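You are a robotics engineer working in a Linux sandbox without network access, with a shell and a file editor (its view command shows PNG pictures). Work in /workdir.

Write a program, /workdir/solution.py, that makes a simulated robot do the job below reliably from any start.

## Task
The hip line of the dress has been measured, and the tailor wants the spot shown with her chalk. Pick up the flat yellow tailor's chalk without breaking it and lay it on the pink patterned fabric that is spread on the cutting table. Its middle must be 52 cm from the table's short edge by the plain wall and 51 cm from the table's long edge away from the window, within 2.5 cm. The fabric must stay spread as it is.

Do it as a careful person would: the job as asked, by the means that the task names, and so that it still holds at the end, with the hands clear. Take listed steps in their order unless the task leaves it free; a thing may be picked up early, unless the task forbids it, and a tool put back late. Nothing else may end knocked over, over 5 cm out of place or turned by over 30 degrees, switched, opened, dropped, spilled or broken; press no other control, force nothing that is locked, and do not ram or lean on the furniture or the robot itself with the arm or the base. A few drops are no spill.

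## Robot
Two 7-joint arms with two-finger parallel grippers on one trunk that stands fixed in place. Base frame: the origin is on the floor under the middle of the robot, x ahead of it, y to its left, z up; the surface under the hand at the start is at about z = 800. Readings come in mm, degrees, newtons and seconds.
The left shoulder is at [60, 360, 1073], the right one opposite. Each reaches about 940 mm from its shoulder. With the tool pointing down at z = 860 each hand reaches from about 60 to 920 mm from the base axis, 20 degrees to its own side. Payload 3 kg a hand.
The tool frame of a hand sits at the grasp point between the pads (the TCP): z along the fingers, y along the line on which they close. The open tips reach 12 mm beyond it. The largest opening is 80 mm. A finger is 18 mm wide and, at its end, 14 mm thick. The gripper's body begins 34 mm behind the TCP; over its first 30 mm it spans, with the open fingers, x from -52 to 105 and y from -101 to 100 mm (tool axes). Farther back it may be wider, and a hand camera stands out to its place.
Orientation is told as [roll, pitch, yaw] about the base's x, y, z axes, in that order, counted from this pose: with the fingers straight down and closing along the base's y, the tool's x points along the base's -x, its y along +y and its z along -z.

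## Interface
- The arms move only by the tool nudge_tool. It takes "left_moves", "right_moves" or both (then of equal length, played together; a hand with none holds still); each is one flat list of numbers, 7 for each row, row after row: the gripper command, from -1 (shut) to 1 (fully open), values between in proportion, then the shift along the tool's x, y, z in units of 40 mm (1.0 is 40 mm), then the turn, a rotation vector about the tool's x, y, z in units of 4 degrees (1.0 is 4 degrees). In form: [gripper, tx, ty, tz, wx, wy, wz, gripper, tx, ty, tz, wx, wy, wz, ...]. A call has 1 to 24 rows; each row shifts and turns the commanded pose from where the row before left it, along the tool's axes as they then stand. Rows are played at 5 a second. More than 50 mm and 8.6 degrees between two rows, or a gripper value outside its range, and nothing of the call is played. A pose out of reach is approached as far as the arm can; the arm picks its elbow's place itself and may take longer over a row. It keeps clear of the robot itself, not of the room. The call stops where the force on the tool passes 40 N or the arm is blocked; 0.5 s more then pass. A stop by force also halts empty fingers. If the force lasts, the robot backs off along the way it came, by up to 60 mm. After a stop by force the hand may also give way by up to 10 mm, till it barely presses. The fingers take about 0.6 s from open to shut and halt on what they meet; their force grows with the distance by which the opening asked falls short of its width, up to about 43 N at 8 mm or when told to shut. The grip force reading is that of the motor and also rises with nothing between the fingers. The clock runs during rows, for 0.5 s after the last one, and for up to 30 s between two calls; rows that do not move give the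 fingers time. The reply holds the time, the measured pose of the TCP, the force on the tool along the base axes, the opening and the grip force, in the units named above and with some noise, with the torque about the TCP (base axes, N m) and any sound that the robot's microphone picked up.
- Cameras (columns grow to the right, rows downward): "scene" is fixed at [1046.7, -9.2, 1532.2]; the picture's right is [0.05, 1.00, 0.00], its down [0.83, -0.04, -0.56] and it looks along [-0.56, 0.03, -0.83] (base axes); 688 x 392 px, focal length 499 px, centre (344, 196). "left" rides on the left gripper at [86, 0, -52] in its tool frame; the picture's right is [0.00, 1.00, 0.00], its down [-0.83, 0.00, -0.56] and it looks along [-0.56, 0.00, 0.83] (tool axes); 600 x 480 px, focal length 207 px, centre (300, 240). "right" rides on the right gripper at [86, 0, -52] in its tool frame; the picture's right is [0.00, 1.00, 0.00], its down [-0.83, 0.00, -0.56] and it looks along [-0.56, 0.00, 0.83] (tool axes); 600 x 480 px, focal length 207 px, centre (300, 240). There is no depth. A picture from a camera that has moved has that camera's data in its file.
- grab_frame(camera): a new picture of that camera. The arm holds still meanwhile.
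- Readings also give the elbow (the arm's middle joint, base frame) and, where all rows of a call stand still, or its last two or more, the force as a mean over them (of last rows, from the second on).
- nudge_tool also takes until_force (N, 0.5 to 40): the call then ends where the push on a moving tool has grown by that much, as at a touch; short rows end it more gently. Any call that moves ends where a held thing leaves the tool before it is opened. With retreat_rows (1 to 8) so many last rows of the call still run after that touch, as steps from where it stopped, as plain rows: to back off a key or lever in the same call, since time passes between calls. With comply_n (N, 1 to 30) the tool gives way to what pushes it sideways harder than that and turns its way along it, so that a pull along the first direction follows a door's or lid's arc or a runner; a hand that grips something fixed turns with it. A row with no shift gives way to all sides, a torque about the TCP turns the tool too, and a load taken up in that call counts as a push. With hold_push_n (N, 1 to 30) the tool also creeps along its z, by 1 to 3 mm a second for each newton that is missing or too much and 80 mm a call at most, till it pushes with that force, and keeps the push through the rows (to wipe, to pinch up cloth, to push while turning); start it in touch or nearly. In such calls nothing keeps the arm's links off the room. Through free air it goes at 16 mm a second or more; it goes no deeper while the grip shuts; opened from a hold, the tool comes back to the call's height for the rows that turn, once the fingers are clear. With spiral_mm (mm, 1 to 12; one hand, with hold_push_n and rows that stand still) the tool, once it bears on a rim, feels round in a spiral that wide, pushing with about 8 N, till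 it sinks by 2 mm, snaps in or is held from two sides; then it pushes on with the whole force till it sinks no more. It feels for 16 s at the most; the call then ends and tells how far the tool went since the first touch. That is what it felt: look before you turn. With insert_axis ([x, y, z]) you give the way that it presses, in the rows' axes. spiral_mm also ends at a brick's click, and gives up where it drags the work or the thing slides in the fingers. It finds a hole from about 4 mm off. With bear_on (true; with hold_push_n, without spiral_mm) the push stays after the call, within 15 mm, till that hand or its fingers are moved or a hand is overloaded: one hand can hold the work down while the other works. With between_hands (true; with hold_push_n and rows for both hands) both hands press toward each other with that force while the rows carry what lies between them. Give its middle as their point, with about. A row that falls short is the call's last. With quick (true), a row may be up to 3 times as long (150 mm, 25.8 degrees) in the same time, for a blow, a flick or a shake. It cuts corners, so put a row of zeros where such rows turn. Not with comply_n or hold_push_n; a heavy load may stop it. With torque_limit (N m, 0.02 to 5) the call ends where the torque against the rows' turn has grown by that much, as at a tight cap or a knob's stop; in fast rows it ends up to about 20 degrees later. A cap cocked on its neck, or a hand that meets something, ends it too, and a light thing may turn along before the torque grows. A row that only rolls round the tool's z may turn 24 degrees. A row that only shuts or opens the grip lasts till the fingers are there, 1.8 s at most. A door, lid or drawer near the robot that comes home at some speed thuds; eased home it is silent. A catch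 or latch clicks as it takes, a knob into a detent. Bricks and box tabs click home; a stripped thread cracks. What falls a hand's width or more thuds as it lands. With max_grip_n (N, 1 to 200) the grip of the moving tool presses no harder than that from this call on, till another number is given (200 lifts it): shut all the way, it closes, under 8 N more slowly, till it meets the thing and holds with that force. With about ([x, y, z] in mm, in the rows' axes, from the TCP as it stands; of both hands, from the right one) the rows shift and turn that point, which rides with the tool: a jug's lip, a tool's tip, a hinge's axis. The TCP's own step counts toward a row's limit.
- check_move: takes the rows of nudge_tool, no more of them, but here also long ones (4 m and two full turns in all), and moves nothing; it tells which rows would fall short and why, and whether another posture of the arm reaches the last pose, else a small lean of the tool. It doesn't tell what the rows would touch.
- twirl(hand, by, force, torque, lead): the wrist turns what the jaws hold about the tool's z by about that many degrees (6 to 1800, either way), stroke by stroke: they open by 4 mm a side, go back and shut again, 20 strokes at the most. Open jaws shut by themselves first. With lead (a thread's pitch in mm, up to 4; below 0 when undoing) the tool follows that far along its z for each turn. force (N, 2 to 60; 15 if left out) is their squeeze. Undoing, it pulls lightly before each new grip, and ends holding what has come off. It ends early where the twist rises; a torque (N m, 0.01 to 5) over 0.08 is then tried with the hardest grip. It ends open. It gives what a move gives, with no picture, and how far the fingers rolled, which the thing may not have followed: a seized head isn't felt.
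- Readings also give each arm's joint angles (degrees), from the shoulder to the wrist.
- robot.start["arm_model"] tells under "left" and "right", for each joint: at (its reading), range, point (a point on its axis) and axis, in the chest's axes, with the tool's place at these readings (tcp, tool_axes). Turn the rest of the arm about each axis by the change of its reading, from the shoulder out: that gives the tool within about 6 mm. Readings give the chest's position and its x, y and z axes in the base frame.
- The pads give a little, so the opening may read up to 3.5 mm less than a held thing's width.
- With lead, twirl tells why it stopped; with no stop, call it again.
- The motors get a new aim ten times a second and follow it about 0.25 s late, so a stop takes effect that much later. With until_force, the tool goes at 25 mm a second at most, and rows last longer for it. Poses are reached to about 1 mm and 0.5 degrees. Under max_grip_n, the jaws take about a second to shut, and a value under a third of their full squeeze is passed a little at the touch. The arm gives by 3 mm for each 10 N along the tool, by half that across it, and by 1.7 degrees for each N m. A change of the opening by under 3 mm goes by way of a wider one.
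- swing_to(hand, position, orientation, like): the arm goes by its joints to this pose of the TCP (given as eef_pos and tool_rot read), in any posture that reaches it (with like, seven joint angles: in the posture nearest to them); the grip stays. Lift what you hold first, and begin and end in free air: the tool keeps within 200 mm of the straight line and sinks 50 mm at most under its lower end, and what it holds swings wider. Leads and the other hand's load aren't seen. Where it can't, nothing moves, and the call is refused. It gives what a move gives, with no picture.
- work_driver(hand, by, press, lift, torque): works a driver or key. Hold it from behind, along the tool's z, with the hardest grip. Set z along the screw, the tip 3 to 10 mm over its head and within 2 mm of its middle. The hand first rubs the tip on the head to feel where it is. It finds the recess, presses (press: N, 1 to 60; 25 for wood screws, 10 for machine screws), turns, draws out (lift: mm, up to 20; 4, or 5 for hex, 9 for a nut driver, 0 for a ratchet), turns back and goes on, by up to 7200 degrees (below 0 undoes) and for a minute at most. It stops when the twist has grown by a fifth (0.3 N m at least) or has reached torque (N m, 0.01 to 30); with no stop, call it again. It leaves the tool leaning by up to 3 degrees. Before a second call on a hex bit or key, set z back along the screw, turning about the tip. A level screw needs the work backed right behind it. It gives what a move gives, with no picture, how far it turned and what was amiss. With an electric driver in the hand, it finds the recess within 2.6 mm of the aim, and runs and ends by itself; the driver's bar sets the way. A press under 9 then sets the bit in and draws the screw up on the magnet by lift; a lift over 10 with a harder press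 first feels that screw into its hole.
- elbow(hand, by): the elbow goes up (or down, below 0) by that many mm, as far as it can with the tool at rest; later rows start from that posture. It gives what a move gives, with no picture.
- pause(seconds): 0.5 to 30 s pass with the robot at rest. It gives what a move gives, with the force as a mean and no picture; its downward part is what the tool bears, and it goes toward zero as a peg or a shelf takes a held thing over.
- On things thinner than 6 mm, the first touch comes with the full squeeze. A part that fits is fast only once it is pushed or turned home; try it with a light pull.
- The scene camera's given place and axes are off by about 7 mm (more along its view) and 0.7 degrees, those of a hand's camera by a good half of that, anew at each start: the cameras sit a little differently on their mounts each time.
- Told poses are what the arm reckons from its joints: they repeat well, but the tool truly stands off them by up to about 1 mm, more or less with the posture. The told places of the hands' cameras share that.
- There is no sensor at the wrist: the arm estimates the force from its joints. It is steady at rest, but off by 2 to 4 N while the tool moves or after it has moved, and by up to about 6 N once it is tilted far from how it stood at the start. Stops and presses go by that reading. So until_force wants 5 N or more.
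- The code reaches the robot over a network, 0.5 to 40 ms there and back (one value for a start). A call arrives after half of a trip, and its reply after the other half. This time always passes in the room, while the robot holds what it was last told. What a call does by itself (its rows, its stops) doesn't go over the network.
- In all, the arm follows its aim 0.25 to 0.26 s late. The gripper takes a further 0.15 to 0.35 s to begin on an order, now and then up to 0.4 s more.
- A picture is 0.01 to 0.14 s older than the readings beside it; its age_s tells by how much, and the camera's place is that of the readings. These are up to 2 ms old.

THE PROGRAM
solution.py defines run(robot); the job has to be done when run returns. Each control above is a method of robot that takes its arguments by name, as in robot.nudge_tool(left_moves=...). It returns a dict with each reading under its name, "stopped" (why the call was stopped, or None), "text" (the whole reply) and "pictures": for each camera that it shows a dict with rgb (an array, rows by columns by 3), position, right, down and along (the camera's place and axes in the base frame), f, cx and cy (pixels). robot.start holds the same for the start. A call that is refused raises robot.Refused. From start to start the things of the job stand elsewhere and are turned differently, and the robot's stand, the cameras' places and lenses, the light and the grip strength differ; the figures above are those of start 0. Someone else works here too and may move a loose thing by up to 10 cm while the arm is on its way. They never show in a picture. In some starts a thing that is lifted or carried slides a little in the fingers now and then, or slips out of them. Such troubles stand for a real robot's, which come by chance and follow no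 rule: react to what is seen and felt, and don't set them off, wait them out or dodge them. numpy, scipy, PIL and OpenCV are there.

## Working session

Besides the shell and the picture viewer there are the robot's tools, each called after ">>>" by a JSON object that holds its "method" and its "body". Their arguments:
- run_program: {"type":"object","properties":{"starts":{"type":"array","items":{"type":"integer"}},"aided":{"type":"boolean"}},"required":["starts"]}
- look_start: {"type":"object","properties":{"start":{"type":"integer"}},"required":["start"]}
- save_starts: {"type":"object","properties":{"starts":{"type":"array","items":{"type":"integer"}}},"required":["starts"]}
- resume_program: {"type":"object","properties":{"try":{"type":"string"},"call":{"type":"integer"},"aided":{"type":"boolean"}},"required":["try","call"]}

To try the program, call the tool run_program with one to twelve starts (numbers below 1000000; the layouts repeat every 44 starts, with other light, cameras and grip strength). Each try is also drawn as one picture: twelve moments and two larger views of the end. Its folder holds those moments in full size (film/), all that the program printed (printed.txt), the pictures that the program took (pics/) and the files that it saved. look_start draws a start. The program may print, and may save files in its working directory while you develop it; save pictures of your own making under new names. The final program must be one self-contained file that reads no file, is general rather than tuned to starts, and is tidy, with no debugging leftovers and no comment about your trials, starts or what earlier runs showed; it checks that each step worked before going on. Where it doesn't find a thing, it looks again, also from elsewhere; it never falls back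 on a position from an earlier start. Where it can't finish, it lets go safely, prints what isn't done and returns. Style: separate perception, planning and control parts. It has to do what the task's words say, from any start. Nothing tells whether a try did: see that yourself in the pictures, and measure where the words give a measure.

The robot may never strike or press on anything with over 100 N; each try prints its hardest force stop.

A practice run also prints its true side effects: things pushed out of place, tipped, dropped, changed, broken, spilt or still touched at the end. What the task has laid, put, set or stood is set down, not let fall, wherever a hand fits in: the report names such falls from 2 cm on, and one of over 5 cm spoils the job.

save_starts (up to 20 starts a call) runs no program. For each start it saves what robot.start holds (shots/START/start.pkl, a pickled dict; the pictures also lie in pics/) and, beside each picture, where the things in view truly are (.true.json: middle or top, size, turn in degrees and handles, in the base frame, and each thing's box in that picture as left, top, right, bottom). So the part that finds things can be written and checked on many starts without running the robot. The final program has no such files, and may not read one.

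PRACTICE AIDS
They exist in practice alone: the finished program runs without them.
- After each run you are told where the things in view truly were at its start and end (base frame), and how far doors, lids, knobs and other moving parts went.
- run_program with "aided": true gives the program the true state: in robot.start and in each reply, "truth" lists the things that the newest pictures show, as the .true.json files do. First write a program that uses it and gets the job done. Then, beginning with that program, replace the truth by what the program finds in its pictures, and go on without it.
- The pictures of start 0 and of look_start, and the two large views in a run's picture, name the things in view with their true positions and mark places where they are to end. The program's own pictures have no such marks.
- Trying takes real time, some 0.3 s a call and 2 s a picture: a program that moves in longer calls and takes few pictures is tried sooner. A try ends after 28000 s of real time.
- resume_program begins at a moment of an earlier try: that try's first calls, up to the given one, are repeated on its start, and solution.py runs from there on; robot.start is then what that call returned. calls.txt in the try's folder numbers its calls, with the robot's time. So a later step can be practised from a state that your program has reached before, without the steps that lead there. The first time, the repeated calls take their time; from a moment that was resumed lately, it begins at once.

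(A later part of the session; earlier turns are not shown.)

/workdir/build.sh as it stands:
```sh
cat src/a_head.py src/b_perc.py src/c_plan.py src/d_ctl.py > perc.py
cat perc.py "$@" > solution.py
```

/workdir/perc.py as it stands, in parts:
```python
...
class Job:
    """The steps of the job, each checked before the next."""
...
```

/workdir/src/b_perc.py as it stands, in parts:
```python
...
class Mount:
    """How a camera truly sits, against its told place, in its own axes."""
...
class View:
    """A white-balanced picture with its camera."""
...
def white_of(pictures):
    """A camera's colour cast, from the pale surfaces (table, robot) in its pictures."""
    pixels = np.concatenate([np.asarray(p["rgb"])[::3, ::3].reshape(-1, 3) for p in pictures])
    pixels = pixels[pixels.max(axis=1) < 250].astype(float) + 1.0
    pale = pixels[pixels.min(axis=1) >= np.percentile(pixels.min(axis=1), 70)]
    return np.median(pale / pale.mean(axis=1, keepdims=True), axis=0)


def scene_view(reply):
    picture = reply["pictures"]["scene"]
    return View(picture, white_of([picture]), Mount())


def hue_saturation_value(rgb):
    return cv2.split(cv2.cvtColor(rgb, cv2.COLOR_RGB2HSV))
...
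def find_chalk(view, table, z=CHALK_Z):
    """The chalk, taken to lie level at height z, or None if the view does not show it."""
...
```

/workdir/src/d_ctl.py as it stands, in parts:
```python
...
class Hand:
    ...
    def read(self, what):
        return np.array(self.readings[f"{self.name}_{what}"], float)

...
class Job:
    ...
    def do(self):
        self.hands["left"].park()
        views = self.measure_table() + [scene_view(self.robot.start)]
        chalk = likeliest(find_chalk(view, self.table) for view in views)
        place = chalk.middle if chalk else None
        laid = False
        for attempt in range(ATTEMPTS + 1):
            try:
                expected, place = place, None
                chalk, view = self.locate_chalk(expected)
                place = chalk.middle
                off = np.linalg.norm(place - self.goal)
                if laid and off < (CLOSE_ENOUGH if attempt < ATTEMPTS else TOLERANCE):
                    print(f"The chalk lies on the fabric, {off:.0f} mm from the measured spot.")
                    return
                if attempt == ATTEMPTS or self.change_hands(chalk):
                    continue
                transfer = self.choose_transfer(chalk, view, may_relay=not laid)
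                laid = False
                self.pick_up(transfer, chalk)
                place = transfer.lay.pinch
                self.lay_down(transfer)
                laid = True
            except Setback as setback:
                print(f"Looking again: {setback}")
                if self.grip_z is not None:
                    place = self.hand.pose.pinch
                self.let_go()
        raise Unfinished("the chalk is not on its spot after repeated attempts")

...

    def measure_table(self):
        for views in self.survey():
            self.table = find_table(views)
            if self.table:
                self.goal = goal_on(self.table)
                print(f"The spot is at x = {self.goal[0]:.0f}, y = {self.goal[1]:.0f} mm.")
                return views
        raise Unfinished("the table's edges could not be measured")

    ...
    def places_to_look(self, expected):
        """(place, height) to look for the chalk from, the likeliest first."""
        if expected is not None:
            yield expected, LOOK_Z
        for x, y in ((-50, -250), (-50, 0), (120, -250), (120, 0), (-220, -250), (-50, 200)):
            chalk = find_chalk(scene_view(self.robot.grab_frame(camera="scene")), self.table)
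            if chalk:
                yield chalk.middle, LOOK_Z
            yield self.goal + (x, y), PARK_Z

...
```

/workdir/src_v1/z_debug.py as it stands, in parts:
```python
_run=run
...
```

```bash
cd /workdir && python3 - <<'EOF'
def sub(path, old, new):
    s=open(path).read(); assert s.count(old)==1,(path,old,s.count(old)); open(path,'w').write(s.replace(old,new))
P='src/b_perc.py'; C='src/c_plan.py'; D='src/d_ctl.py'
sub(P,'''def scene_view(reply):
    picture = reply["pictures"]["scene"]
    return View(picture, white_of([picture]), Mount())


''','')
sub(D,'[scene_view(self.robot.start)]','[self.scene_view()]')
sub(D,'find_chalk(scene_view(self.robot.grab_frame(camera="scene")), self.table)','find_chalk(self.scene_view(), self.table)')
sub(D,'''    def measure_table(self):''','''    def scene_view(self):
        picture = self.robot.grab_frame(camera="scene")["pictures"]["scene"]
        return View(picture, white_of([picture]), Mount())

    def measure_table(self):''')
EOF
sh build.sh src/z_debug.py; tail -28 runs/022_start4414/trace.txt | cut -c1-200; python3 pics.py /tmp/p.png 022_start4414:12,39
```

```text
12 grab_frame taken ([782.0, -22.0, 805.0], 43.0, 0) 802.0
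13 check_move every row is in reach ([782.0, -22.0, 805.0], 43.0, 0) 802.0
14 18.3 r 2  [706.3, -31.2, 926.0] [0.0, 25.0, -153.1] F [-0.7, -1.9, -2.4] w 68.0 0.0 el -252.9  
15 20.1 r 4  [780.6, -23.6, 880.8] [-0.1, 10.3, -167.7] F [-1.0, -1.7, -1.3] w 68.0 0.0 el -224.0  
16 grab_frame taken ([782.0, -22.0, 805.0], 43.0, 0) 802.0
17 21.5 r 1  [779.8, -26.6, 880.6] [-0.1, 10.3, -167.7] F [-0.5, -0.6, -0.6] w 67.6 0.2 el -225.2  
18 26.1 r 18 7.0 [780.0, -26.3, 831.2] [-0.1, 10.3, -167.7] F [-2.5, -0.3, 0.7] w 70.7 0.1 el -222.0  
19 grab_frame taken ([782.0, -22.0, 805.0], 43.0, 0) 802.0
20 27.5 r 1  [783.3, -25.6, 831.5] [-0.1, 10.3, -167.7] F [-1.5, -0.9, 0.5] w 67.6 0.1 el -221.9  
21 29.8 r 5 7.0 [783.2, -26.4, 818.8] [-0.1, 10.3, -167.7] F [-1.9, -0.8, -0.9] w 67.3 0.1 el -220.9  
22 32.9 r 21 4.0 [783.4, -26.8, 814.9] [0.0, 10.3, -167.7] F [-2.3, -1.5, 0.4] w 64.2 0.2 el -218.1 row 13  changed by as mu 
23 34.8 r 14 4.0 [783.6, -26.0, 815.0] [0.0, 10.3, -167.7] F [-2.4, -1.2, 0.1] w 66.1 0.5 el -218.0 row 7  changed by as muc 
24 35.5 r 1  [783.5, -26.1, 815.1] [0.0, 10.3, -167.7] F [-2.0, -1.0, -0.7] w 66.1 0.2 el -218.1  
25 grab_frame taken ([783.0, -22.0, 805.0], 42.0, 0) 802.0
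26 38.0 r 2  [783.5, -26.2, 815.2] [0.0, 10.3, -167.7] F [-2.2, -1.2, -1.1] w 52.1 9.5 el -218.1  
27 39.7 r 6  [783.3, -25.8, 849.4] [0.0, 10.3, -167.7] F [-1.5, -1.8, -0.5] w 52.1 10.2 el -221.2  
28 grab_frame taken ([782.0, -22.0, 839.0], 42.0, 0) 802.0
29 41.1 r 4  [782.9, -25.8, 831.8] [0.0, 10.3, -167.7] F [-2.3, 0.4, -0.4] w 52.1 10.0 el -220.2  
30 43.1 r 7  [781.6, 48.5, 832.6] [-0.1, 9.8, -150.5] F [0.0, -1.3, 0.1] w 52.1 10.0 el -201.9  
31 grab_frame taken ([780.0, 52.0, 822.0], 60.0, 1) 802.0
32 43.9 r 1  [784.6, 45.9, 832.8] [-0.1, 9.8, -150.6] F [-0.4, 0.0, 0.2] w 52.1 9.7 el -203.1  
33 45.0 r 3 7.0 [784.9, 46.1, 821.5] [-0.1, 9.9, -150.6] F [0.8, -1.2, 1.1] w 52.1 10.0 el -202.9  
34 47.2 r 8 4.0 [785.1, 45.8, 815.1] [-0.1, 9.8, -150.6] F [-1.0, -1.7, 0.3] w 52.1 9.8 el -202.1  
35 48.3 r 2  [785.1, 45.8, 815.1] [-0.1, 9.8, -150.6] F [-0.9, -1.4, 0.7] w 66.1 0.1 el -202.1  
36 50.2 r 7  [785.1, 46.0, 905.6] [-0.1, 9.8, -150.6] F [-1.0, 0.4, -0.9] w 66.1 0.1 el -207.1  
37 check_move every row is in reach ([783.0, 49.0, 805.0], 60.0, 0) 802.0
38 51.8 r 4  [710.9, 8.3, 925.2] [-0.1, 25.1, -150.0] F [-1.3, -2.0, 0.8] w 66.1 0.0 el -239.9  
39 grab_frame taken ([783.0, 49.0, 805.0], 60.0, 0) 802.0
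```

View /tmp/p.png

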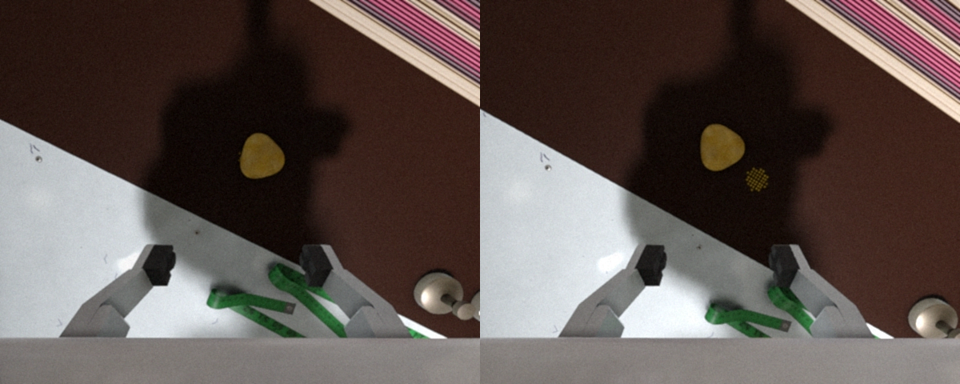

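>>> {"method": "resume_program", "body": {"try": "012_start12", "call": 30, "aided": true}}

```text
start 12: the program ran to its end; ended at 132 s after 71 calls; force stops 0; side effects: none; picture: runs/023_start12/film.png
truly, at the start (base frame, mm): yellow tailor chalk middle [739.0, -137.0, 805.0], turned 69.0 degrees; cutting table top [835.0, 168.0, 800.0], turned -90.0 degrees; green tape measure middle [556.0, -310.0, 802.0], its own corners [[517.0, -247.0, 800.0], [571.0, -218.0, 800.0], [553.0, -223.0, 800.0], [499.0, -253.0, 800.0]], 97% lying open; pattern weight middle [680.0, -380.0, 821.0], turned -90.0 degrees; pattern weight middle [700.0, -465.0, 820.0], turned -90.0 degrees; pattern weight middle [810.0, -450.0, 820.0], turned -90.0 degrees; pink wax print fabric middle [909.0, 41.0, 801.0], its own corners [[1187.0, -516.0, 800.0], [1187.0, 597.0, 800.0], [1185.0, 597.0, 801.0], [1185.0, -516.0, 801.0]], 50% lying open
truly, at the end (base frame, mm): yellow tailor chalk middle [742.0, 3.0, 805.0], turned 118.0 degrees; cutting table top [835.0, 168.0, 800.0], turned -90.0 degrees; pink wax print fabric middle [909.0, 40.0, 801.0], its own corners [[1187.0, -516.0, 800.0], [1187.0, 597.0, 800.0], [1185.0, 597.0, 801.0], [1185.0, -516.0, 801.0]], 50% lying open; green tape measure middle [556.0, -310.0, 802.0], its own corners [[517.0, -247.0, 800.0], [571.0, -218.0, 800.0], [553.0, -223.0, 800.0], [499.0, -253.0, 800.0]], 97% lying open; pattern weight middle [680.0, -380.0, 821.0], turned -90.0 degrees; curved ruler middle [777.0, 726.0, 801.0], turned -97.0 degrees; pattern weight middle [700.0, -465.0, 820.0], turned -90.0 degrees; pattern weight middle [810.0, -450.0, 820.0], turned -90.0 degrees
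The spot is at x = 741, y = -1 mm.
The chalk stands on its rim: tipping it flat.
Looking again: the chalk slipped out of the fingers
The chalk lies on the fabric, 3 mm from the measured spot.
DBG min elbow y -392.0
```

```bash
cd /workdir && sed -n 9,48p runs/023_start12/trace.txt | cut -c1-190
```

```text
9 54.2 r 10  [477.6, -207.5, 970.3] [0.2, 0.1, 179.9] F [0.3, -0.1, 0.2] w 80.0 0.0 el -392.0  
10 grab_frame taken ([719.0, -148.0, 827.0], -107.0, 102) None
11 grab_frame taken ([719.0, -148.0, 827.0], -107.0, 102) None
12 check_move every row is in reach ([719.0, -148.0, 827.0], -107.0, 102) None
13 57.7 r 6  [610.6, -213.3, 924.3] [-0.3, 24.8, -165.0] F [-1.0, -0.7, 1.0] w 80.0 0.1 el -281.9  
14 grab_frame taken ([719.0, -148.0, 827.0], -107.0, 102) 802.0
15 check_move every row is in reach ([719.0, -148.0, 827.0], -107.0, 102) 802.0
16 60.5 r 2  [610.4, -213.1, 924.2] [-0.2, 24.8, -165.0] F [-1.0, -0.5, 1.0] w 68.0 0.0 el -281.9  
17 63.0 r 7  [719.6, -148.3, 880.8] [-0.2, 0.2, 166.1] F [0.0, -1.1, 0.7] w 68.0 0.0 el -202.1  
18 66.5 r 12 7.0 [719.5, -148.2, 847.8] [-0.1, 0.1, 166.1] F [0.7, -1.1, -0.2] w 66.0 0.1 el -199.0  
19 71.4 r 22 7.0 [733.6, -90.8, 848.5] [-0.1, 0.1, 166.1] F [0.1, -1.0, 0.4] w 66.0 0.1 el -183.7  
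20 72.9 r 5  [733.8, -90.7, 904.0] [-0.1, 0.1, 166.1] F [-0.2, -1.3, -0.8] w 66.0 0.1 el -189.1  
21 check_move every row is in reach ([727.0, -115.0, 805.0], 78.0, 0) 802.0
22 75.0 r 7  [610.9, -212.9, 925.7] [0.0, 25.1, -165.1] F [-0.5, -0.9, -0.1] w 66.0 0.0 el -284.1  
23 grab_frame taken ([727.0, -115.0, 805.0], 78.0, 0) 802.0
24 check_move every row is in reach ([727.0, -115.0, 805.0], 78.0, 0) 802.0
25 76.6 r 4  [651.7, -144.5, 925.2] [0.2, 24.9, -160.2] F [-0.8, -0.5, 0.4] w 66.0 0.1 el -265.1  
26 grab_frame taken ([727.0, -115.0, 805.0], 78.0, 0) 802.0
27 check_move every row is in reach ([727.0, -115.0, 805.0], 78.0, 0) 802.0
28 79.1 r 7  [726.3, -116.4, 879.7] [-0.2, -0.2, 168.6] F [0.1, -0.7, 0.0] w 66.0 0.0 el -211.0  
29 grab_frame taken ([727.0, -115.0, 805.0], 78.0, 0) 802.0
30 80.0 r 1  [725.2, -114.8, 880.0] [-0.2, -0.1, 168.6] F [0.4, -1.1, -0.5] w 66.0 0.0 el -211.1  
31 84.1 r 18 7.0 [725.5, -115.2, 829.6] [-0.2, -0.1, 168.6] F [-0.3, -1.3, 0.8] w 66.0 0.2 el -205.9  
32 grab_frame taken ([727.0, -115.0, 805.0], 78.0, 0) 802.0
33 85.0 r 1  [725.6, -115.1, 829.9] [-0.2, -0.1, 168.6] F [-0.3, -1.2, 1.1] w 66.0 0.2 el -205.9  
34 86.5 r 5 7.0 [725.3, -114.5, 817.3] [-0.2, -0.1, 168.6] F [-0.1, -1.2, 0.3] w 66.0 0.1 el -205.0  
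35 89.4 r 21 4.0 [725.4, -114.2, 814.2] [-0.1, -0.1, 168.6] F [0.1, -1.0, 1.7] w 66.0 0.2 el -204.9 row 12  changed by as mu 
36 91.3 r 15 4.0 [725.7, -114.1, 814.2] [-0.1, -0.1, 168.6] F [0.4, -0.8, 1.5] w 66.0 0.0 el -205.1 row 7  changed by as muc 
37 92.0 r 1  [725.1, -114.3, 814.5] [-0.2, -0.1, 168.6] F [0.3, -0.6, 0.8] w 66.0 0.0 el -205.9  
38 grab_frame taken ([727.0, -115.0, 805.0], 78.0, 0) 802.0
39 94.1 r 2  [725.1, -114.4, 814.5] [-0.2, -0.1, 168.6] F [0.3, -0.8, 0.4] w 52.1 11.5 el -205.9  
40 96.3 r 6  [725.4, -114.6, 849.3] [-0.2, 0.0, 168.6] F [0.6, -0.5, -0.1] w 47.5 0.1 el -211.3 row 6 (right hand): the held thing left the tool; the comma 
41 97.6 r 2  [725.4, -114.6, 849.4] [-0.2, 0.0, 168.6] F [0.7, -0.5, -0.1] w 66.5 0.2 el -211.3  
42 98.9 r 4  [725.3, -115.3, 904.5] [-0.2, 0.0, 168.6] F [1.1, -0.3, 0.1] w 66.5 0.1 el -220.8  
43 check_move every row is in reach ([729.0, -111.0, 805.0], 78.0, 0) 802.0
44 100.9 r 7  [650.8, -141.9, 925.7] [0.0, 24.9, -159.7] F [-0.1, 0.5, 0.1] w 66.5 0.0 el -270.1  
45 grab_frame taken ([729.0, -111.0, 805.0], 78.0, 0) 802.0
46 check_move every row is in reach ([729.0, -111.0, 805.0], 78.0, 0) 802.0
47 103.5 r 7  [727.9, -113.6, 879.4] [0.2, 0.0, 167.5] F [0.7, -0.5, 0.6] w 66.5 0.0 el -214.2  
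48 grab_frame taken ([729.0, -111.0, 805.0], 78.0, 0) 802.0
```

View /workdir/runs/023_start12/film.png

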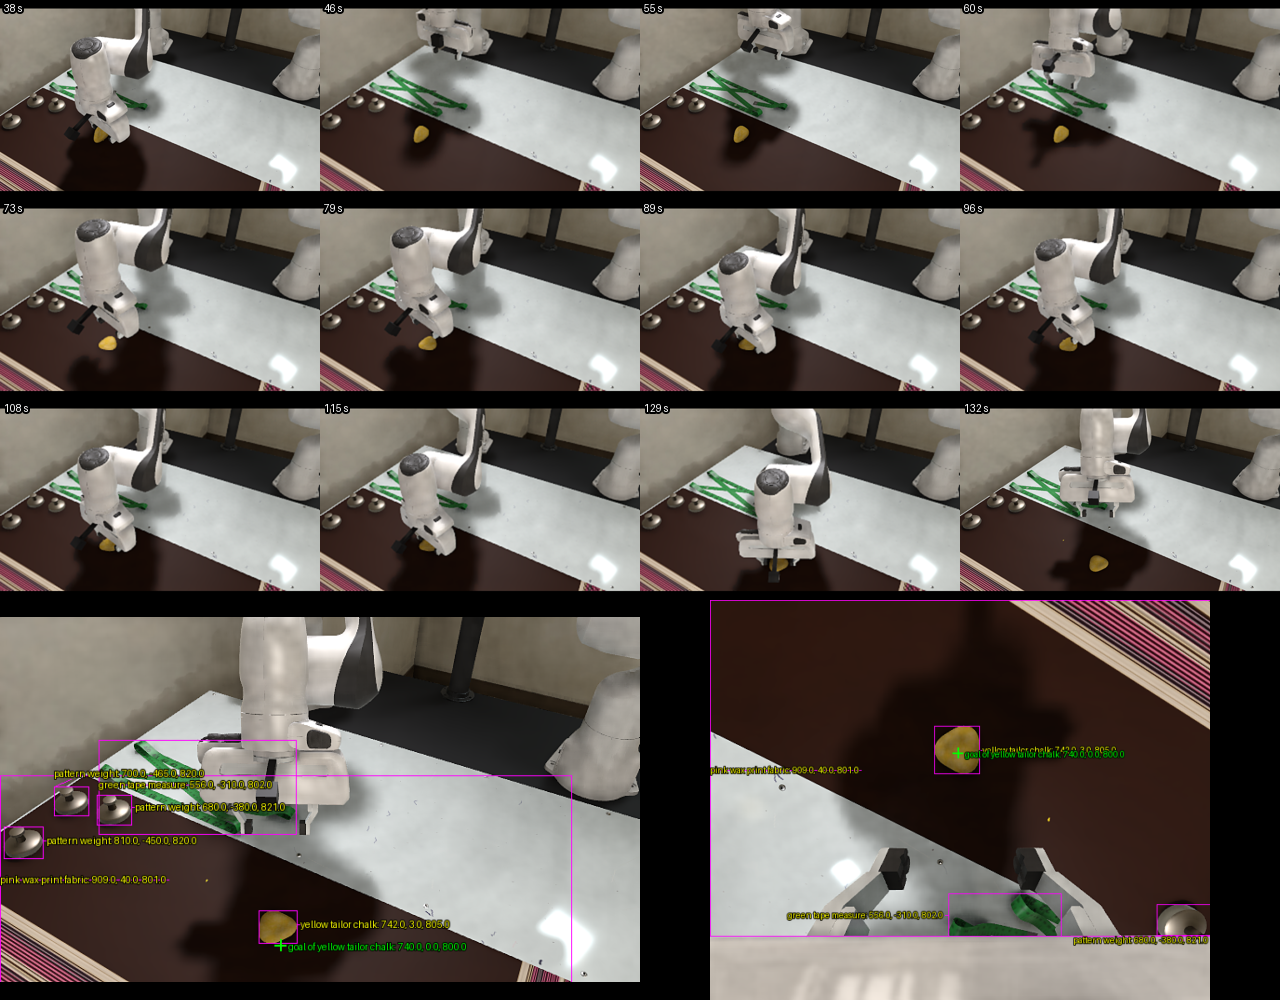

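```bash
cd /workdir && cat > /tmp/stale.py <<'EOF'

def EXTRA(robot):
    orig=Job.locate_chalk; n=[0]
    def stale(self,e):
        c,v=orig(self,e); n[0]+=1
        if n[0]==1: c.middle=c.middle+np.array([-40.0,80.0])
        if n[0]==2: c.middle=c.middle+np.array([20.0,-15.0])
        return c,v
    Job.locate_chalk=stale
    _run(robot)
EOF
sh build.sh src/z_debug.py /tmp/stale.py
```

```text
(no output)
```

>>> {"method": "run_program", "body": {"starts": [4406,4425], "aided": true}}

```text
start 4406: the program ran to its end; ended at 68 s after 57 calls; force stops 0; side effects: none; picture: runs/024_start4406/film.png
truly, at the start (base frame, mm): yellow tailor chalk middle [786.0, -118.0, 805.0], turned -111.0 degrees; cutting table top [885.0, 218.0, 800.0], turned -90.0 degrees; green tape measure middle [606.0, -260.0, 802.0], its own corners [[567.0, -197.0, 800.0], [621.0, -169.0, 800.0], [603.0, -173.0, 800.0], [549.0, -204.0, 800.0]], 97% lying open; pattern weight middle [730.0, -330.0, 821.0], turned -90.0 degrees; pattern weight middle [750.0, -415.0, 820.0], turned -90.0 degrees
truly, at the end (base frame, mm): yellow tailor chalk middle [791.0, 45.0, 805.0], turned -63.0 degrees; cutting table top [885.0, 218.0, 800.0], turned -90.0 degrees; pink wax print fabric middle [959.0, 90.0, 801.0], its own corners [[1237.0, -466.0, 800.0], [1237.0, 647.0, 800.0], [1235.0, 647.0, 801.0], [1235.0, -466.0, 801.0]], 50% lying open; green tape measure middle [606.0, -260.0, 802.0], its own corners [[567.0, -197.0, 800.0], [621.0, -169.0, 800.0], [603.0, -173.0, 800.0], [549.0, -204.0, 800.0]], 97% lying open; pattern weight middle [730.0, -330.0, 821.0], turned -90.0 degrees; pattern weight middle [860.0, -400.0, 820.0], turned -90.0 degrees
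The spot is at x = 788, y = 47 mm.
Looking again: the chalk is not where it was
Looking again: the chalk is not where it was
The chalk lies on the fabric, 1 mm from the measured spot.
DBG min elbow y -354.0

start 4425: the program ran to its end; ended at 92 s after 79 calls; force stops 0; side effects: none; picture: runs/024_start4425/film.png
truly, at the start (base frame, mm): yellow tailor chalk middle [835.0, -211.0, 805.0], turned 90.0 degrees; cutting table top [885.0, 218.0, 800.0], turned -90.0 degrees; green tape measure middle [606.0, -260.0, 802.0], its own corners [[567.0, -197.0, 800.0], [621.0, -169.0, 800.0], [603.0, -173.0, 800.0], [549.0, -204.0, 800.0]], 97% lying open; pattern weight middle [730.0, -330.0, 821.0], turned -90.0 degrees; pattern weight middle [750.0, -415.0, 820.0], turned -90.0 degrees; pattern weight middle [860.0, -400.0, 820.0], turned -90.0 degrees
truly, at the end (base frame, mm): yellow tailor chalk middle [790.0, 49.0, 805.0], turned 118.0 degrees; cutting table top [885.0, 218.0, 800.0], turned -90.0 degrees; pink wax print fabric middle [959.0, 90.0, 801.0], its own corners [[1237.0, -466.0, 800.0], [1237.0, 647.0, 800.0], [1235.0, 647.0, 801.0], [1235.0, -466.0, 801.0]], 50% lying open; green tape measure middle [606.0, -260.0, 802.0], its own corners [[567.0, -197.0, 800.0], [621.0, -169.0, 800.0], [603.0, -173.0, 800.0], [549.0, -204.0, 800.0]], 97% lying open; pattern weight middle [730.0, -330.0, 821.0], turned -90.0 degrees; pattern weight middle [750.0, -415.0, 820.0], turned -90.0 degrees; pattern weight middle [860.0, -400.0, 820.0], turned -90.0 degrees; curved ruler middle [827.0, 776.0, 801.0], turned -97.0 degrees
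The spot is at x = 793, y = 48 mm.
Looking again: the chalk is not where it was
Looking again: the chalk is not where it was
Looking again: the chalk slipped out of the fingers
The chalk lies on the fabric, 2 mm from the measured spot.
DBG min elbow y -356.1
```

```bash
cd /workdir && sh build.sh && python3 -m pyflakes solution.py 2>&1 | head; awk 'length>100' solution.py; wc -l solution.py; md5sum solution.py; grep -n "DBG\|EXTRA\|truth\|open(" solution.py; python3 -c "
import random; random.seed(5); L=list(range(44)); random.shuffle(L); S=[l+44*random.randrange(200,22000) for l in L]
for i in range(0,44,11): print(S[i:i+11])"
```

```text
python3.13: No module named pyflakes
987 solution.py
46bd2c3d0bcb95f66885b67ad54ffacc  solution.py
[561317, 439587, 39875, 529582, 607023, 248096, 218882, 389157, 102737, 487291, 443284]
[878347, 853889, 13671, 868114, 495982, 103976, 455666, 521156, 450108, 701937, 464076]
[275189, 702598, 690136, 262724, 90982, 378154, 41792, 524453, 591680, 34885, 800434]
[612679, 536763, 551418, 842867, 21883, 661701, 76165, 269665, 908050, 292132, 180439]
```

>>> {"method": "run_program", "body": {"starts": [561317,439587,39875,529582,607023,248096,218882,389157,102737,487291,443284]}}

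```text
start 561317: the program ran to its end; ended at 54 s after 40 calls; force stops 0; side effects: none; picture: runs/025_start561317/film.png
truly, at the start (base frame, mm): yellow tailor chalk middle [802.0, -254.0, 805.0], turned 47.0 degrees; cutting table top [835.0, 218.0, 800.0], turned -90.0 degrees; green tape measure middle [556.0, -260.0, 802.0], its own corners [[517.0, -197.0, 800.0], [571.0, -169.0, 800.0], [553.0, -173.0, 800.0], [499.0, -204.0, 800.0]], 97% lying open; pattern weight middle [680.0, -330.0, 821.0], turned -90.0 degrees; pattern weight middle [700.0, -415.0, 820.0], turned -90.0 degrees; pattern weight middle [810.0, -400.0, 820.0], turned -90.0 degrees; pink wax print fabric middle [909.0, 90.0, 801.0], its own corners [[1187.0, -466.0, 800.0], [1187.0, 647.0, 800.0], [1185.0, 647.0, 801.0], [1185.0, -466.0, 801.0]], 50% lying open
truly, at the end (base frame, mm): yellow tailor chalk middle [741.0, 52.0, 805.0], turned 63.0 degrees; cutting table top [835.0, 218.0, 800.0], turned -90.0 degrees; pink wax print fabric middle [909.0, 90.0, 801.0], its own corners [[1187.0, -466.0, 800.0], [1187.0, 647.0, 800.0], [1185.0, 647.0, 801.0], [1185.0, -466.0, 801.0]], 50% lying open; green tape measure middle [556.0, -260.0, 802.0], its own corners [[517.0, -197.0, 800.0], [571.0, -169.0, 800.0], [553.0, -173.0, 800.0], [499.0, -204.0, 800.0]], 97% lying open; pattern weight middle [680.0, -330.0, 821.0], turned -90.0 degrees; curved ruler middle [777.0, 776.0, 801.0], turned -97.0 degrees; pattern weight middle [700.0, -415.0, 820.0], turned -90.0 degrees; pattern weight middle [810.0, -400.0, 820.0], turned -90.0 degrees
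The spot is at x = 738, y = 49 mm.
The chalk lies on the fabric, 1 mm from the measured spot.

start 439587: the program ran to its end; ended at 50 s after 40 calls; force stops 0; side effects: none; picture: runs/025_start439587/film.png
truly, at the start (base frame, mm): yellow tailor chalk middle [745.0, -211.0, 805.0], turned -45.0 degrees; cutting table top [835.0, 218.0, 800.0], turned -90.0 degrees; pattern weight middle [680.0, -330.0, 821.0], turned -90.0 degrees; green tape measure middle [556.0, -260.0, 802.0], its own corners [[517.0, -197.0, 800.0], [571.0, -169.0, 800.0], [553.0, -173.0, 800.0], [499.0, -204.0, 800.0]], 97% lying open; pattern weight middle [700.0, -415.0, 820.0], turned -90.0 degrees; pattern weight middle [810.0, -400.0, 820.0], turned -90.0 degrees; pink wax print fabric middle [909.0, 90.0, 801.0], its own corners [[1187.0, -466.0, 800.0], [1187.0, 647.0, 800.0], [1185.0, 647.0, 801.0], [1185.0, -466.0, 801.0]], 50% lying open
truly, at the end (base frame, mm): yellow tailor chalk middle [745.0, 48.0, 805.0], turned 2.0 degrees; cutting table top [835.0, 218.0, 800.0], turned -90.0 degrees; pink wax print fabric middle [909.0, 90.0, 801.0], its own corners [[1187.0, -466.0, 800.0], [1187.0, 647.0, 800.0], [1185.0, 647.0, 801.0], [1185.0, -466.0, 801.0]], 50% lying open; green tape measure middle [556.0, -260.0, 802.0], its own corners [[517.0, -197.0, 800.0], [571.0, -169.0, 800.0], [553.0, -173.0, 800.0], [499.0, -204.0, 800.0]], 97% lying open; pattern weight middle [680.0, -330.0, 821.0], turned -90.0 degrees; curved ruler middle [777.0, 776.0, 801.0], turned -97.0 degrees; pattern weight middle [700.0, -415.0, 820.0], turned -90.0 degrees; pattern weight middle [810.0, -400.0, 820.0], turned -90.0 degrees
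The spot is at x = 741, y = 49 mm.
The chalk lies on the fabric, 1 mm from the measured spot.

start 39875: the program ran to its end; ended at 54 s after 40 calls; force stops 0; side effects: none; picture: runs/025_start39875/film.png
truly, at the start (base frame, mm): yellow tailor chalk middle [839.0, -164.0, 805.0], turned 94.0 degrees; cutting table top [785.0, 218.0, 800.0], turned -90.0 degrees; pattern weight middle [630.0, -330.0, 821.0], turned -90.0 degrees; pattern weight middle [650.0, -415.0, 820.0], turned -90.0 degrees; green tape measure middle [506.0, -260.0, 802.0], its own corners [[467.0, -197.0, 800.0], [521.0, -169.0, 800.0], [503.0, -173.0, 800.0], [449.0, -204.0, 800.0]], 97% lying open; pattern weight middle [760.0, -400.0, 820.0], turned -90.0 degrees; pink wax print fabric middle [859.0, 90.0, 801.0], its own corners [[1137.0, -466.0, 800.0], [1137.0, 647.0, 800.0], [1135.0, 647.0, 801.0], [1135.0, -466.0, 801.0]], 50% lying open
truly, at the end (base frame, mm): yellow tailor chalk middle [687.0, 51.0, 805.0], turned 124.0 degrees; cutting table top [785.0, 218.0, 800.0], turned -90.0 degrees; pink wax print fabric middle [859.0, 90.0, 801.0], its own corners [[1137.0, -466.0, 800.0], [1137.0, 647.0, 800.0], [1135.0, 647.0, 801.0], [1135.0, -466.0, 801.0]], 50% lying open; green tape measure middle [506.0, -260.0, 802.0], its own corners [[467.0, -197.0, 800.0], [521.0, -169.0, 800.0], [503.0, -173.0, 800.0], [449.0, -204.0, 800.0]], 97% lying open; pattern weight middle [630.0, -330.0, 821.0], turned -90.0 degrees; curved ruler middle [727.0, 776.0, 801.0], turned -97.0 degrees; pattern weight middle [650.0, -415.0, 820.0], turned -90.0 degrees; pattern weight middle [760.0, -400.0, 820.0], turned -90.0 degrees
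The spot is at x = 687, y = 48 mm.
The chalk lies on the fabric, 1 mm from the measured spot.

start 529582: the program ran to its end; ended at 50 s after 40 calls; force stops 0; side effects: none; picture: runs/025_start529582/film.png
truly, at the start (base frame, mm): yellow tailor chalk middle [717.0, -77.0, 805.0], turned 155.0 degrees; cutting table top [885.0, 218.0, 800.0], turned -90.0 degrees; green tape measure middle [606.0, -260.0, 802.0], its own corners [[567.0, -197.0, 800.0], [621.0, -169.0, 800.0], [603.0, -173.0, 800.0], [549.0, -204.0, 800.0]], 97% lying open; pattern weight middle [730.0, -330.0, 821.0], turned -90.0 degrees; pattern weight middle [750.0, -415.0, 820.0], turned -90.0 degrees; pattern weight middle [860.0, -400.0, 820.0], turned -90.0 degrees; pink wax print fabric middle [959.0, 90.0, 801.0], its own corners [[1237.0, -466.0, 800.0], [1237.0, 647.0, 800.0], [1235.0, 647.0, 801.0], [1235.0, -466.0, 801.0]], 50% lying open
truly, at the end (base frame, mm): yellow tailor chalk middle [789.0, 47.0, 805.0], turned 177.0 degrees; cutting table top [885.0, 218.0, 800.0], turned -90.0 degrees; pink wax print fabric middle [959.0, 90.0, 801.0], its own corners [[1237.0, -466.0, 800.0], [1237.0, 647.0, 800.0], [1235.0, 647.0, 801.0], [1235.0, -466.0, 801.0]], 50% lying open; green tape measure middle [606.0, -260.0, 802.0], its own corners [[567.0, -197.0, 800.0], [621.0, -169.0, 800.0], [603.0, -173.0, 800.0], [549.0, -204.0, 800.0]], 97% lying open; pattern weight middle [730.0, -330.0, 821.0], turned -90.0 degrees; pattern weight middle [750.0, -415.0, 820.0], turned -90.0 degrees; pattern weight middle [860.0, -400.0, 820.0], turned -90.0 degrees
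The spot is at x = 792, y = 48 mm.
The chalk lies on the fabric, 0 mm from the measured spot.

start 607023: the program ran to its end; ended at 54 s after 41 calls; force stops 0; side effects: none; picture: runs/025_start607023/film.png
truly, at the start (base frame, mm): yellow tailor chalk middle [886.0, -253.0, 805.0], turned -167.0 degrees; cutting table top [835.0, 218.0, 800.0], turned -90.0 degrees; green tape measure middle [556.0, -260.0, 802.0], its own corners [[517.0, -197.0, 800.0], [571.0, -168.0, 800.0], [553.0, -173.0, 800.0], [499.0, -203.0, 800.0]], 97% lying open; pattern weight middle [680.0, -330.0, 821.0], turned -90.0 degrees; pattern weight middle [700.0, -415.0, 820.0], turned -90.0 degrees; pattern weight middle [810.0, -400.0, 820.0], turned -90.0 degrees; pink wax print fabric middle [909.0, 91.0, 801.0], its own corners [[1187.0, -466.0, 800.0], [1187.0, 647.0, 800.0], [1185.0, 647.0, 801.0], [1184.0, -466.0, 801.0]], 50% lying open
truly, at the end (base frame, mm): yellow tailor chalk middle [737.0, 48.0, 805.0], turned -119.0 degrees; cutting table top [835.0, 218.0, 800.0], turned -90.0 degrees; pink wax print fabric middle [909.0, 91.0, 801.0], its own corners [[1187.0, -466.0, 800.0], [1187.0, 647.0, 800.0], [1185.0, 647.0, 801.0], [1184.0, -466.0, 801.0]], 50% lying open; green tape measure middle [556.0, -260.0, 802.0], its own corners [[517.0, -197.0, 800.0], [571.0, -168.0, 800.0], [553.0, -173.0, 800.0], [499.0, -203.0, 800.0]], 97% lying open; pattern weight middle [680.0, -330.0, 821.0], turned -90.0 degrees; curved ruler middle [777.0, 776.0, 801.0], turned -97.0 degrees; pattern weight middle [700.0, -415.0, 820.0], turned -90.0 degrees; pattern weight middle [810.0, -400.0, 820.0], turned -90.0 degrees
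The spot is at x = 737, y = 50 mm.
The chalk lies on the fabric, 1 mm from the measured spot.

start 248096: the program ran to its end; ended at 50 s after 40 calls; force stops 0; side effects: none; picture: runs/025_start248096/film.png
truly, at the start (base frame, mm): yellow tailor chalk middle [661.0, -76.0, 805.0], turned 156.0 degrees; cutting table top [835.0, 218.0, 800.0], turned -90.0 degrees; green tape measure middle [556.0, -260.0, 802.0], its own corners [[517.0, -197.0, 800.0], [571.0, -169.0, 800.0], [553.0, -173.0, 800.0], [499.0, -204.0, 800.0]], 97% lying open; pattern weight middle [680.0, -330.0, 821.0], turned -90.0 degrees; pattern weight middle [700.0, -415.0, 820.0], turned -90.0 degrees; pattern weight middle [810.0, -400.0, 820.0], turned -90.0 degrees
truly, at the end (base frame, mm): yellow tailor chalk middle [737.0, 50.0, 805.0], turned -179.0 degrees; cutting table top [835.0, 218.0, 800.0], turned -90.0 degrees; pink wax print fabric middle [909.0, 90.0, 801.0], its own corners [[1187.0, -466.0, 800.0], [1187.0, 647.0, 800.0], [1185.0, 647.0, 801.0], [1185.0, -466.0, 801.0]], 50% lying open; green tape measure middle [556.0, -260.0, 802.0], its own corners [[517.0, -197.0, 800.0], [571.0, -169.0, 800.0], [553.0, -173.0, 800.0], [499.0, -204.0, 800.0]], 97% lying open; pattern weight middle [680.0, -330.0, 821.0], turned -90.0 degrees; curved ruler middle [777.0, 776.0, 801.0], turned -97.0 degrees; pattern weight middle [700.0, -415.0, 820.0], turned -90.0 degrees; pattern weight middle [810.0, -400.0, 820.0], turned -90.0 degrees
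The spot is at x = 737, y = 49 mm.
The chalk lies on the fabric, 0 mm from the measured spot.

start 218882: the program ran to its end; ended at 54 s after 40 calls; force stops 0; side effects: none; picture: runs/025_start218882/film.png
truly, at the start (base frame, mm): yellow tailor chalk middle [672.0, -130.0, 805.0], turned -122.0 degrees; cutting table top [835.0, 168.0, 800.0], turned -90.0 degrees; green tape measure middle [556.0, -310.0, 802.0], its own corners [[517.0, -247.0, 800.0], [571.0, -219.0, 800.0], [553.0, -223.0, 800.0], [499.0, -254.0, 800.0]], 97% lying open; pattern weight middle [680.0, -380.0, 821.0], turned -90.0 degrees; pattern weight middle [700.0, -465.0, 820.0], turned -90.0 degrees; pattern weight middle [810.0, -450.0, 820.0], turned -90.0 degrees
truly, at the end (base frame, mm): yellow tailor chalk middle [735.0, -3.0, 805.0], turned -122.0 degrees; cutting table top [835.0, 168.0, 800.0], turned -90.0 degrees; pink wax print fabric middle [909.0, 40.0, 801.0], its own corners [[1187.0, -516.0, 800.0], [1187.0, 597.0, 800.0], [1185.0, 597.0, 801.0], [1185.0, -516.0, 801.0]], 50% lying open; green tape measure middle [556.0, -310.0, 802.0], its own corners [[517.0, -247.0, 800.0], [571.0, -219.0, 800.0], [553.0, -223.0, 800.0], [499.0, -254.0, 800.0]], 97% lying open; pattern weight middle [680.0, -380.0, 821.0], turned -90.0 degrees; curved ruler middle [777.0, 726.0, 801.0], turned -97.0 degrees; pattern weight middle [700.0, -465.0, 820.0], turned -90.0 degrees
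The spot is at x = 734, y = -1 mm.
The chalk lies on the fabric, 2 mm from the measured spot.

start 389157: the program ran to its end; ended at 52 s after 40 calls; force stops 0; side effects: none; picture: runs/025_start389157/film.png
truly, at the start (base frame, mm): yellow tailor chalk middle [787.0, -229.0, 805.0], turned -15.0 degrees; cutting table top [785.0, 218.0, 800.0], turned -90.0 degrees; green tape measure middle [506.0, -260.0, 802.0], its own corners [[467.0, -197.0, 800.0], [521.0, -168.0, 800.0], [503.0, -173.0, 800.0], [449.0, -203.0, 800.0]], 97% lying open; pattern weight middle [630.0, -330.0, 821.0], turned -90.0 degrees; pattern weight middle [650.0, -415.0, 820.0], turned -90.0 degrees; pink wax print fabric middle [859.0, 90.0, 801.0], its own corners [[1137.0, -466.0, 800.0], [1137.0, 647.0, 800.0], [1135.0, 647.0, 801.0], [1135.0, -466.0, 801.0]], 50% lying open; pattern weight middle [760.0, -400.0, 820.0], turned -90.0 degrees
truly, at the end (base frame, mm): yellow tailor chalk middle [693.0, 48.0, 805.0], turned 2.0 degrees; cutting table top [785.0, 218.0, 800.0], turned -90.0 degrees; pink wax print fabric middle [859.0, 90.0, 801.0], its own corners [[1137.0, -466.0, 800.0], [1137.0, 647.0, 800.0], [1135.0, 647.0, 801.0], [1135.0, -466.0, 801.0]], 50% lying open; green tape measure middle [506.0, -260.0, 802.0], its own corners [[467.0, -197.0, 800.0], [521.0, -168.0, 800.0], [503.0, -173.0, 800.0], [449.0, -203.0, 800.0]], 97% lying open; pattern weight middle [630.0, -330.0, 821.0], turned -90.0 degrees; curved ruler middle [727.0, 776.0, 801.0], turned -97.0 degrees; pattern weight middle [650.0, -415.0, 820.0], turned -90.0 degrees; pattern weight middle [760.0, -400.0, 820.0], turned -90.0 degrees
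The spot is at x = 689, y = 47 mm.
The chalk lies on the fabric, 2 mm from the measured spot.

start 102737: the program ran to its end; ended at 50 s after 40 calls; force stops 0; side effects: none; picture: runs/025_start102737/film.png
truly, at the start (base frame, mm): yellow tailor chalk middle [701.0, -24.0, 805.0], turned -112.0 degrees; cutting table top [835.0, 218.0, 800.0], turned -90.0 degrees; green tape measure middle [556.0, -260.0, 802.0], its own corners [[517.0, -197.0, 800.0], [571.0, -168.0, 800.0], [553.0, -173.0, 800.0], [499.0, -203.0, 800.0]], 97% lying open; pattern weight middle [680.0, -330.0, 821.0], turned -90.0 degrees; pattern weight middle [700.0, -415.0, 820.0], turned -90.0 degrees; pattern weight middle [810.0, -400.0, 820.0], turned -90.0 degrees
truly, at the end (base frame, mm): yellow tailor chalk middle [740.0, 48.0, 805.0], turned -118.0 degrees; cutting table top [835.0, 218.0, 800.0], turned -90.0 degrees; pink wax print fabric middle [909.0, 90.0, 801.0], its own corners [[1187.0, -466.0, 800.0], [1187.0, 647.0, 800.0], [1185.0, 647.0, 801.0], [1185.0, -466.0, 801.0]], 50% lying open; green tape measure middle [556.0, -260.0, 802.0], its own corners [[517.0, -197.0, 800.0], [571.0, -168.0, 800.0], [553.0, -173.0, 800.0], [499.0, -203.0, 800.0]], 97% lying open; pattern weight middle [680.0, -330.0, 821.0], turned -90.0 degrees; curved ruler middle [777.0, 776.0, 801.0], turned -97.0 degrees; pattern weight middle [700.0, -415.0, 820.0], turned -90.0 degrees; pattern weight middle [810.0, -400.0, 820.0], turned -90.0 degrees
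The spot is at x = 739, y = 50 mm.
The chalk lies on the fabric, 1 mm from the measured spot.

start 487291: the program ran to its end; ended at 56 s after 41 calls; force stops 0; side effects: none; picture: runs/025_start487291/film.png
truly, at the start (base frame, mm): yellow tailor chalk middle [918.0, -305.0, 806.0], turned -44.0 degrees; cutting table top [835.0, 168.0, 800.0], turned -90.0 degrees; green tape measure middle [556.0, -310.0, 802.0], its own corners [[517.0, -247.0, 800.0], [571.0, -219.0, 800.0], [553.0, -223.0, 800.0], [499.0, -254.0, 800.0]], 97% lying open; pattern weight middle [680.0, -380.0, 821.0], turned -90.0 degrees; pattern weight middle [700.0, -465.0, 820.0], turned -90.0 degrees; pink wax print fabric middle [909.0, 40.0, 801.0], its own corners [[1187.0, -516.0, 800.0], [1187.0, 597.0, 800.0], [1185.0, 597.0, 801.0], [1185.0, -516.0, 801.0]], 50% lying open
truly, at the end (base frame, mm): yellow tailor chalk middle [743.0, -1.0, 805.0], turned -2.0 degrees; cutting table top [835.0, 168.0, 800.0], turned -90.0 degrees; pink wax print fabric middle [909.0, 40.0, 801.0], its own corners [[1187.0, -516.0, 800.0], [1187.0, 597.0, 800.0], [1185.0, 597.0, 801.0], [1185.0, -516.0, 801.0]], 50% lying open; green tape measure middle [556.0, -310.0, 802.0], its own corners [[517.0, -247.0, 800.0], [571.0, -219.0, 800.0], [553.0, -223.0, 800.0], [499.0, -254.0, 800.0]], 97% lying open; pattern weight middle [680.0, -380.0, 821.0], turned -90.0 degrees; curved ruler middle [777.0, 726.0, 801.0], turned -97.0 degrees
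truly, parts that move: light switch turns from -6 (shut) to 6 (open) degrees: 6 at the start, 6 to 6 on the way, 6 at the end
The spot is at x = 740, y = -2 mm.
The chalk lies on the fabric, 0 mm from the measured spot.

start 443284: the program ran to its end; ended at 55 s after 40 calls; force stops 0; side effects: none; picture: runs/025_start443284/film.png
truly, at the start (base frame, mm): yellow tailor chalk middle [877.0, -196.0, 806.0], turned 119.0 degrees; cutting table top [835.0, 218.0, 800.0], turned -90.0 degrees; green tape measure middle [556.0, -260.0, 802.0], its own corners [[517.0, -197.0, 800.0], [571.0, -169.0, 800.0], [553.0, -173.0, 800.0], [499.0, -204.0, 800.0]], 97% lying open; pattern weight middle [680.0, -330.0, 821.0], turned -90.0 degrees; pattern weight middle [700.0, -415.0, 820.0], turned -90.0 degrees; pattern weight middle [810.0, -400.0, 820.0], turned -90.0 degrees; pink wax print fabric middle [909.0, 90.0, 801.0], its own corners [[1187.0, -466.0, 800.0], [1187.0, 647.0, 800.0], [1185.0, 647.0, 801.0], [1185.0, -466.0, 801.0]], 50% lying open
truly, at the end (base frame, mm): yellow tailor chalk middle [736.0, 48.0, 805.0], turned -179.0 degrees; cutting table top [835.0, 218.0, 800.0], turned -90.0 degrees; pink wax print fabric middle [909.0, 90.0, 801.0], its own corners [[1187.0, -466.0, 800.0], [1187.0, 646.0, 800.0], [1185.0, 646.0, 801.0], [1184.0, -466.0, 801.0]], 50% lying open; green tape measure middle [556.0, -260.0, 802.0], its own corners [[517.0, -197.0, 800.0], [571.0, -169.0, 800.0], [553.0, -173.0, 800.0], [499.0, -204.0, 800.0]], 97% lying open; pattern weight middle [680.0, -330.0, 821.0], turned -90.0 degrees; curved ruler middle [777.0, 776.0, 801.0], turned -97.0 degrees; pattern weight middle [700.0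, -415.0, 820.0], turned -90.0 degrees; pattern weight middle [810.0, -400.0, 820.0], turned -90.0 degrees
The spot is at x = 738, y = 47 mm.
The chalk lies on the fabric, 0 mm from the measured spot.
```

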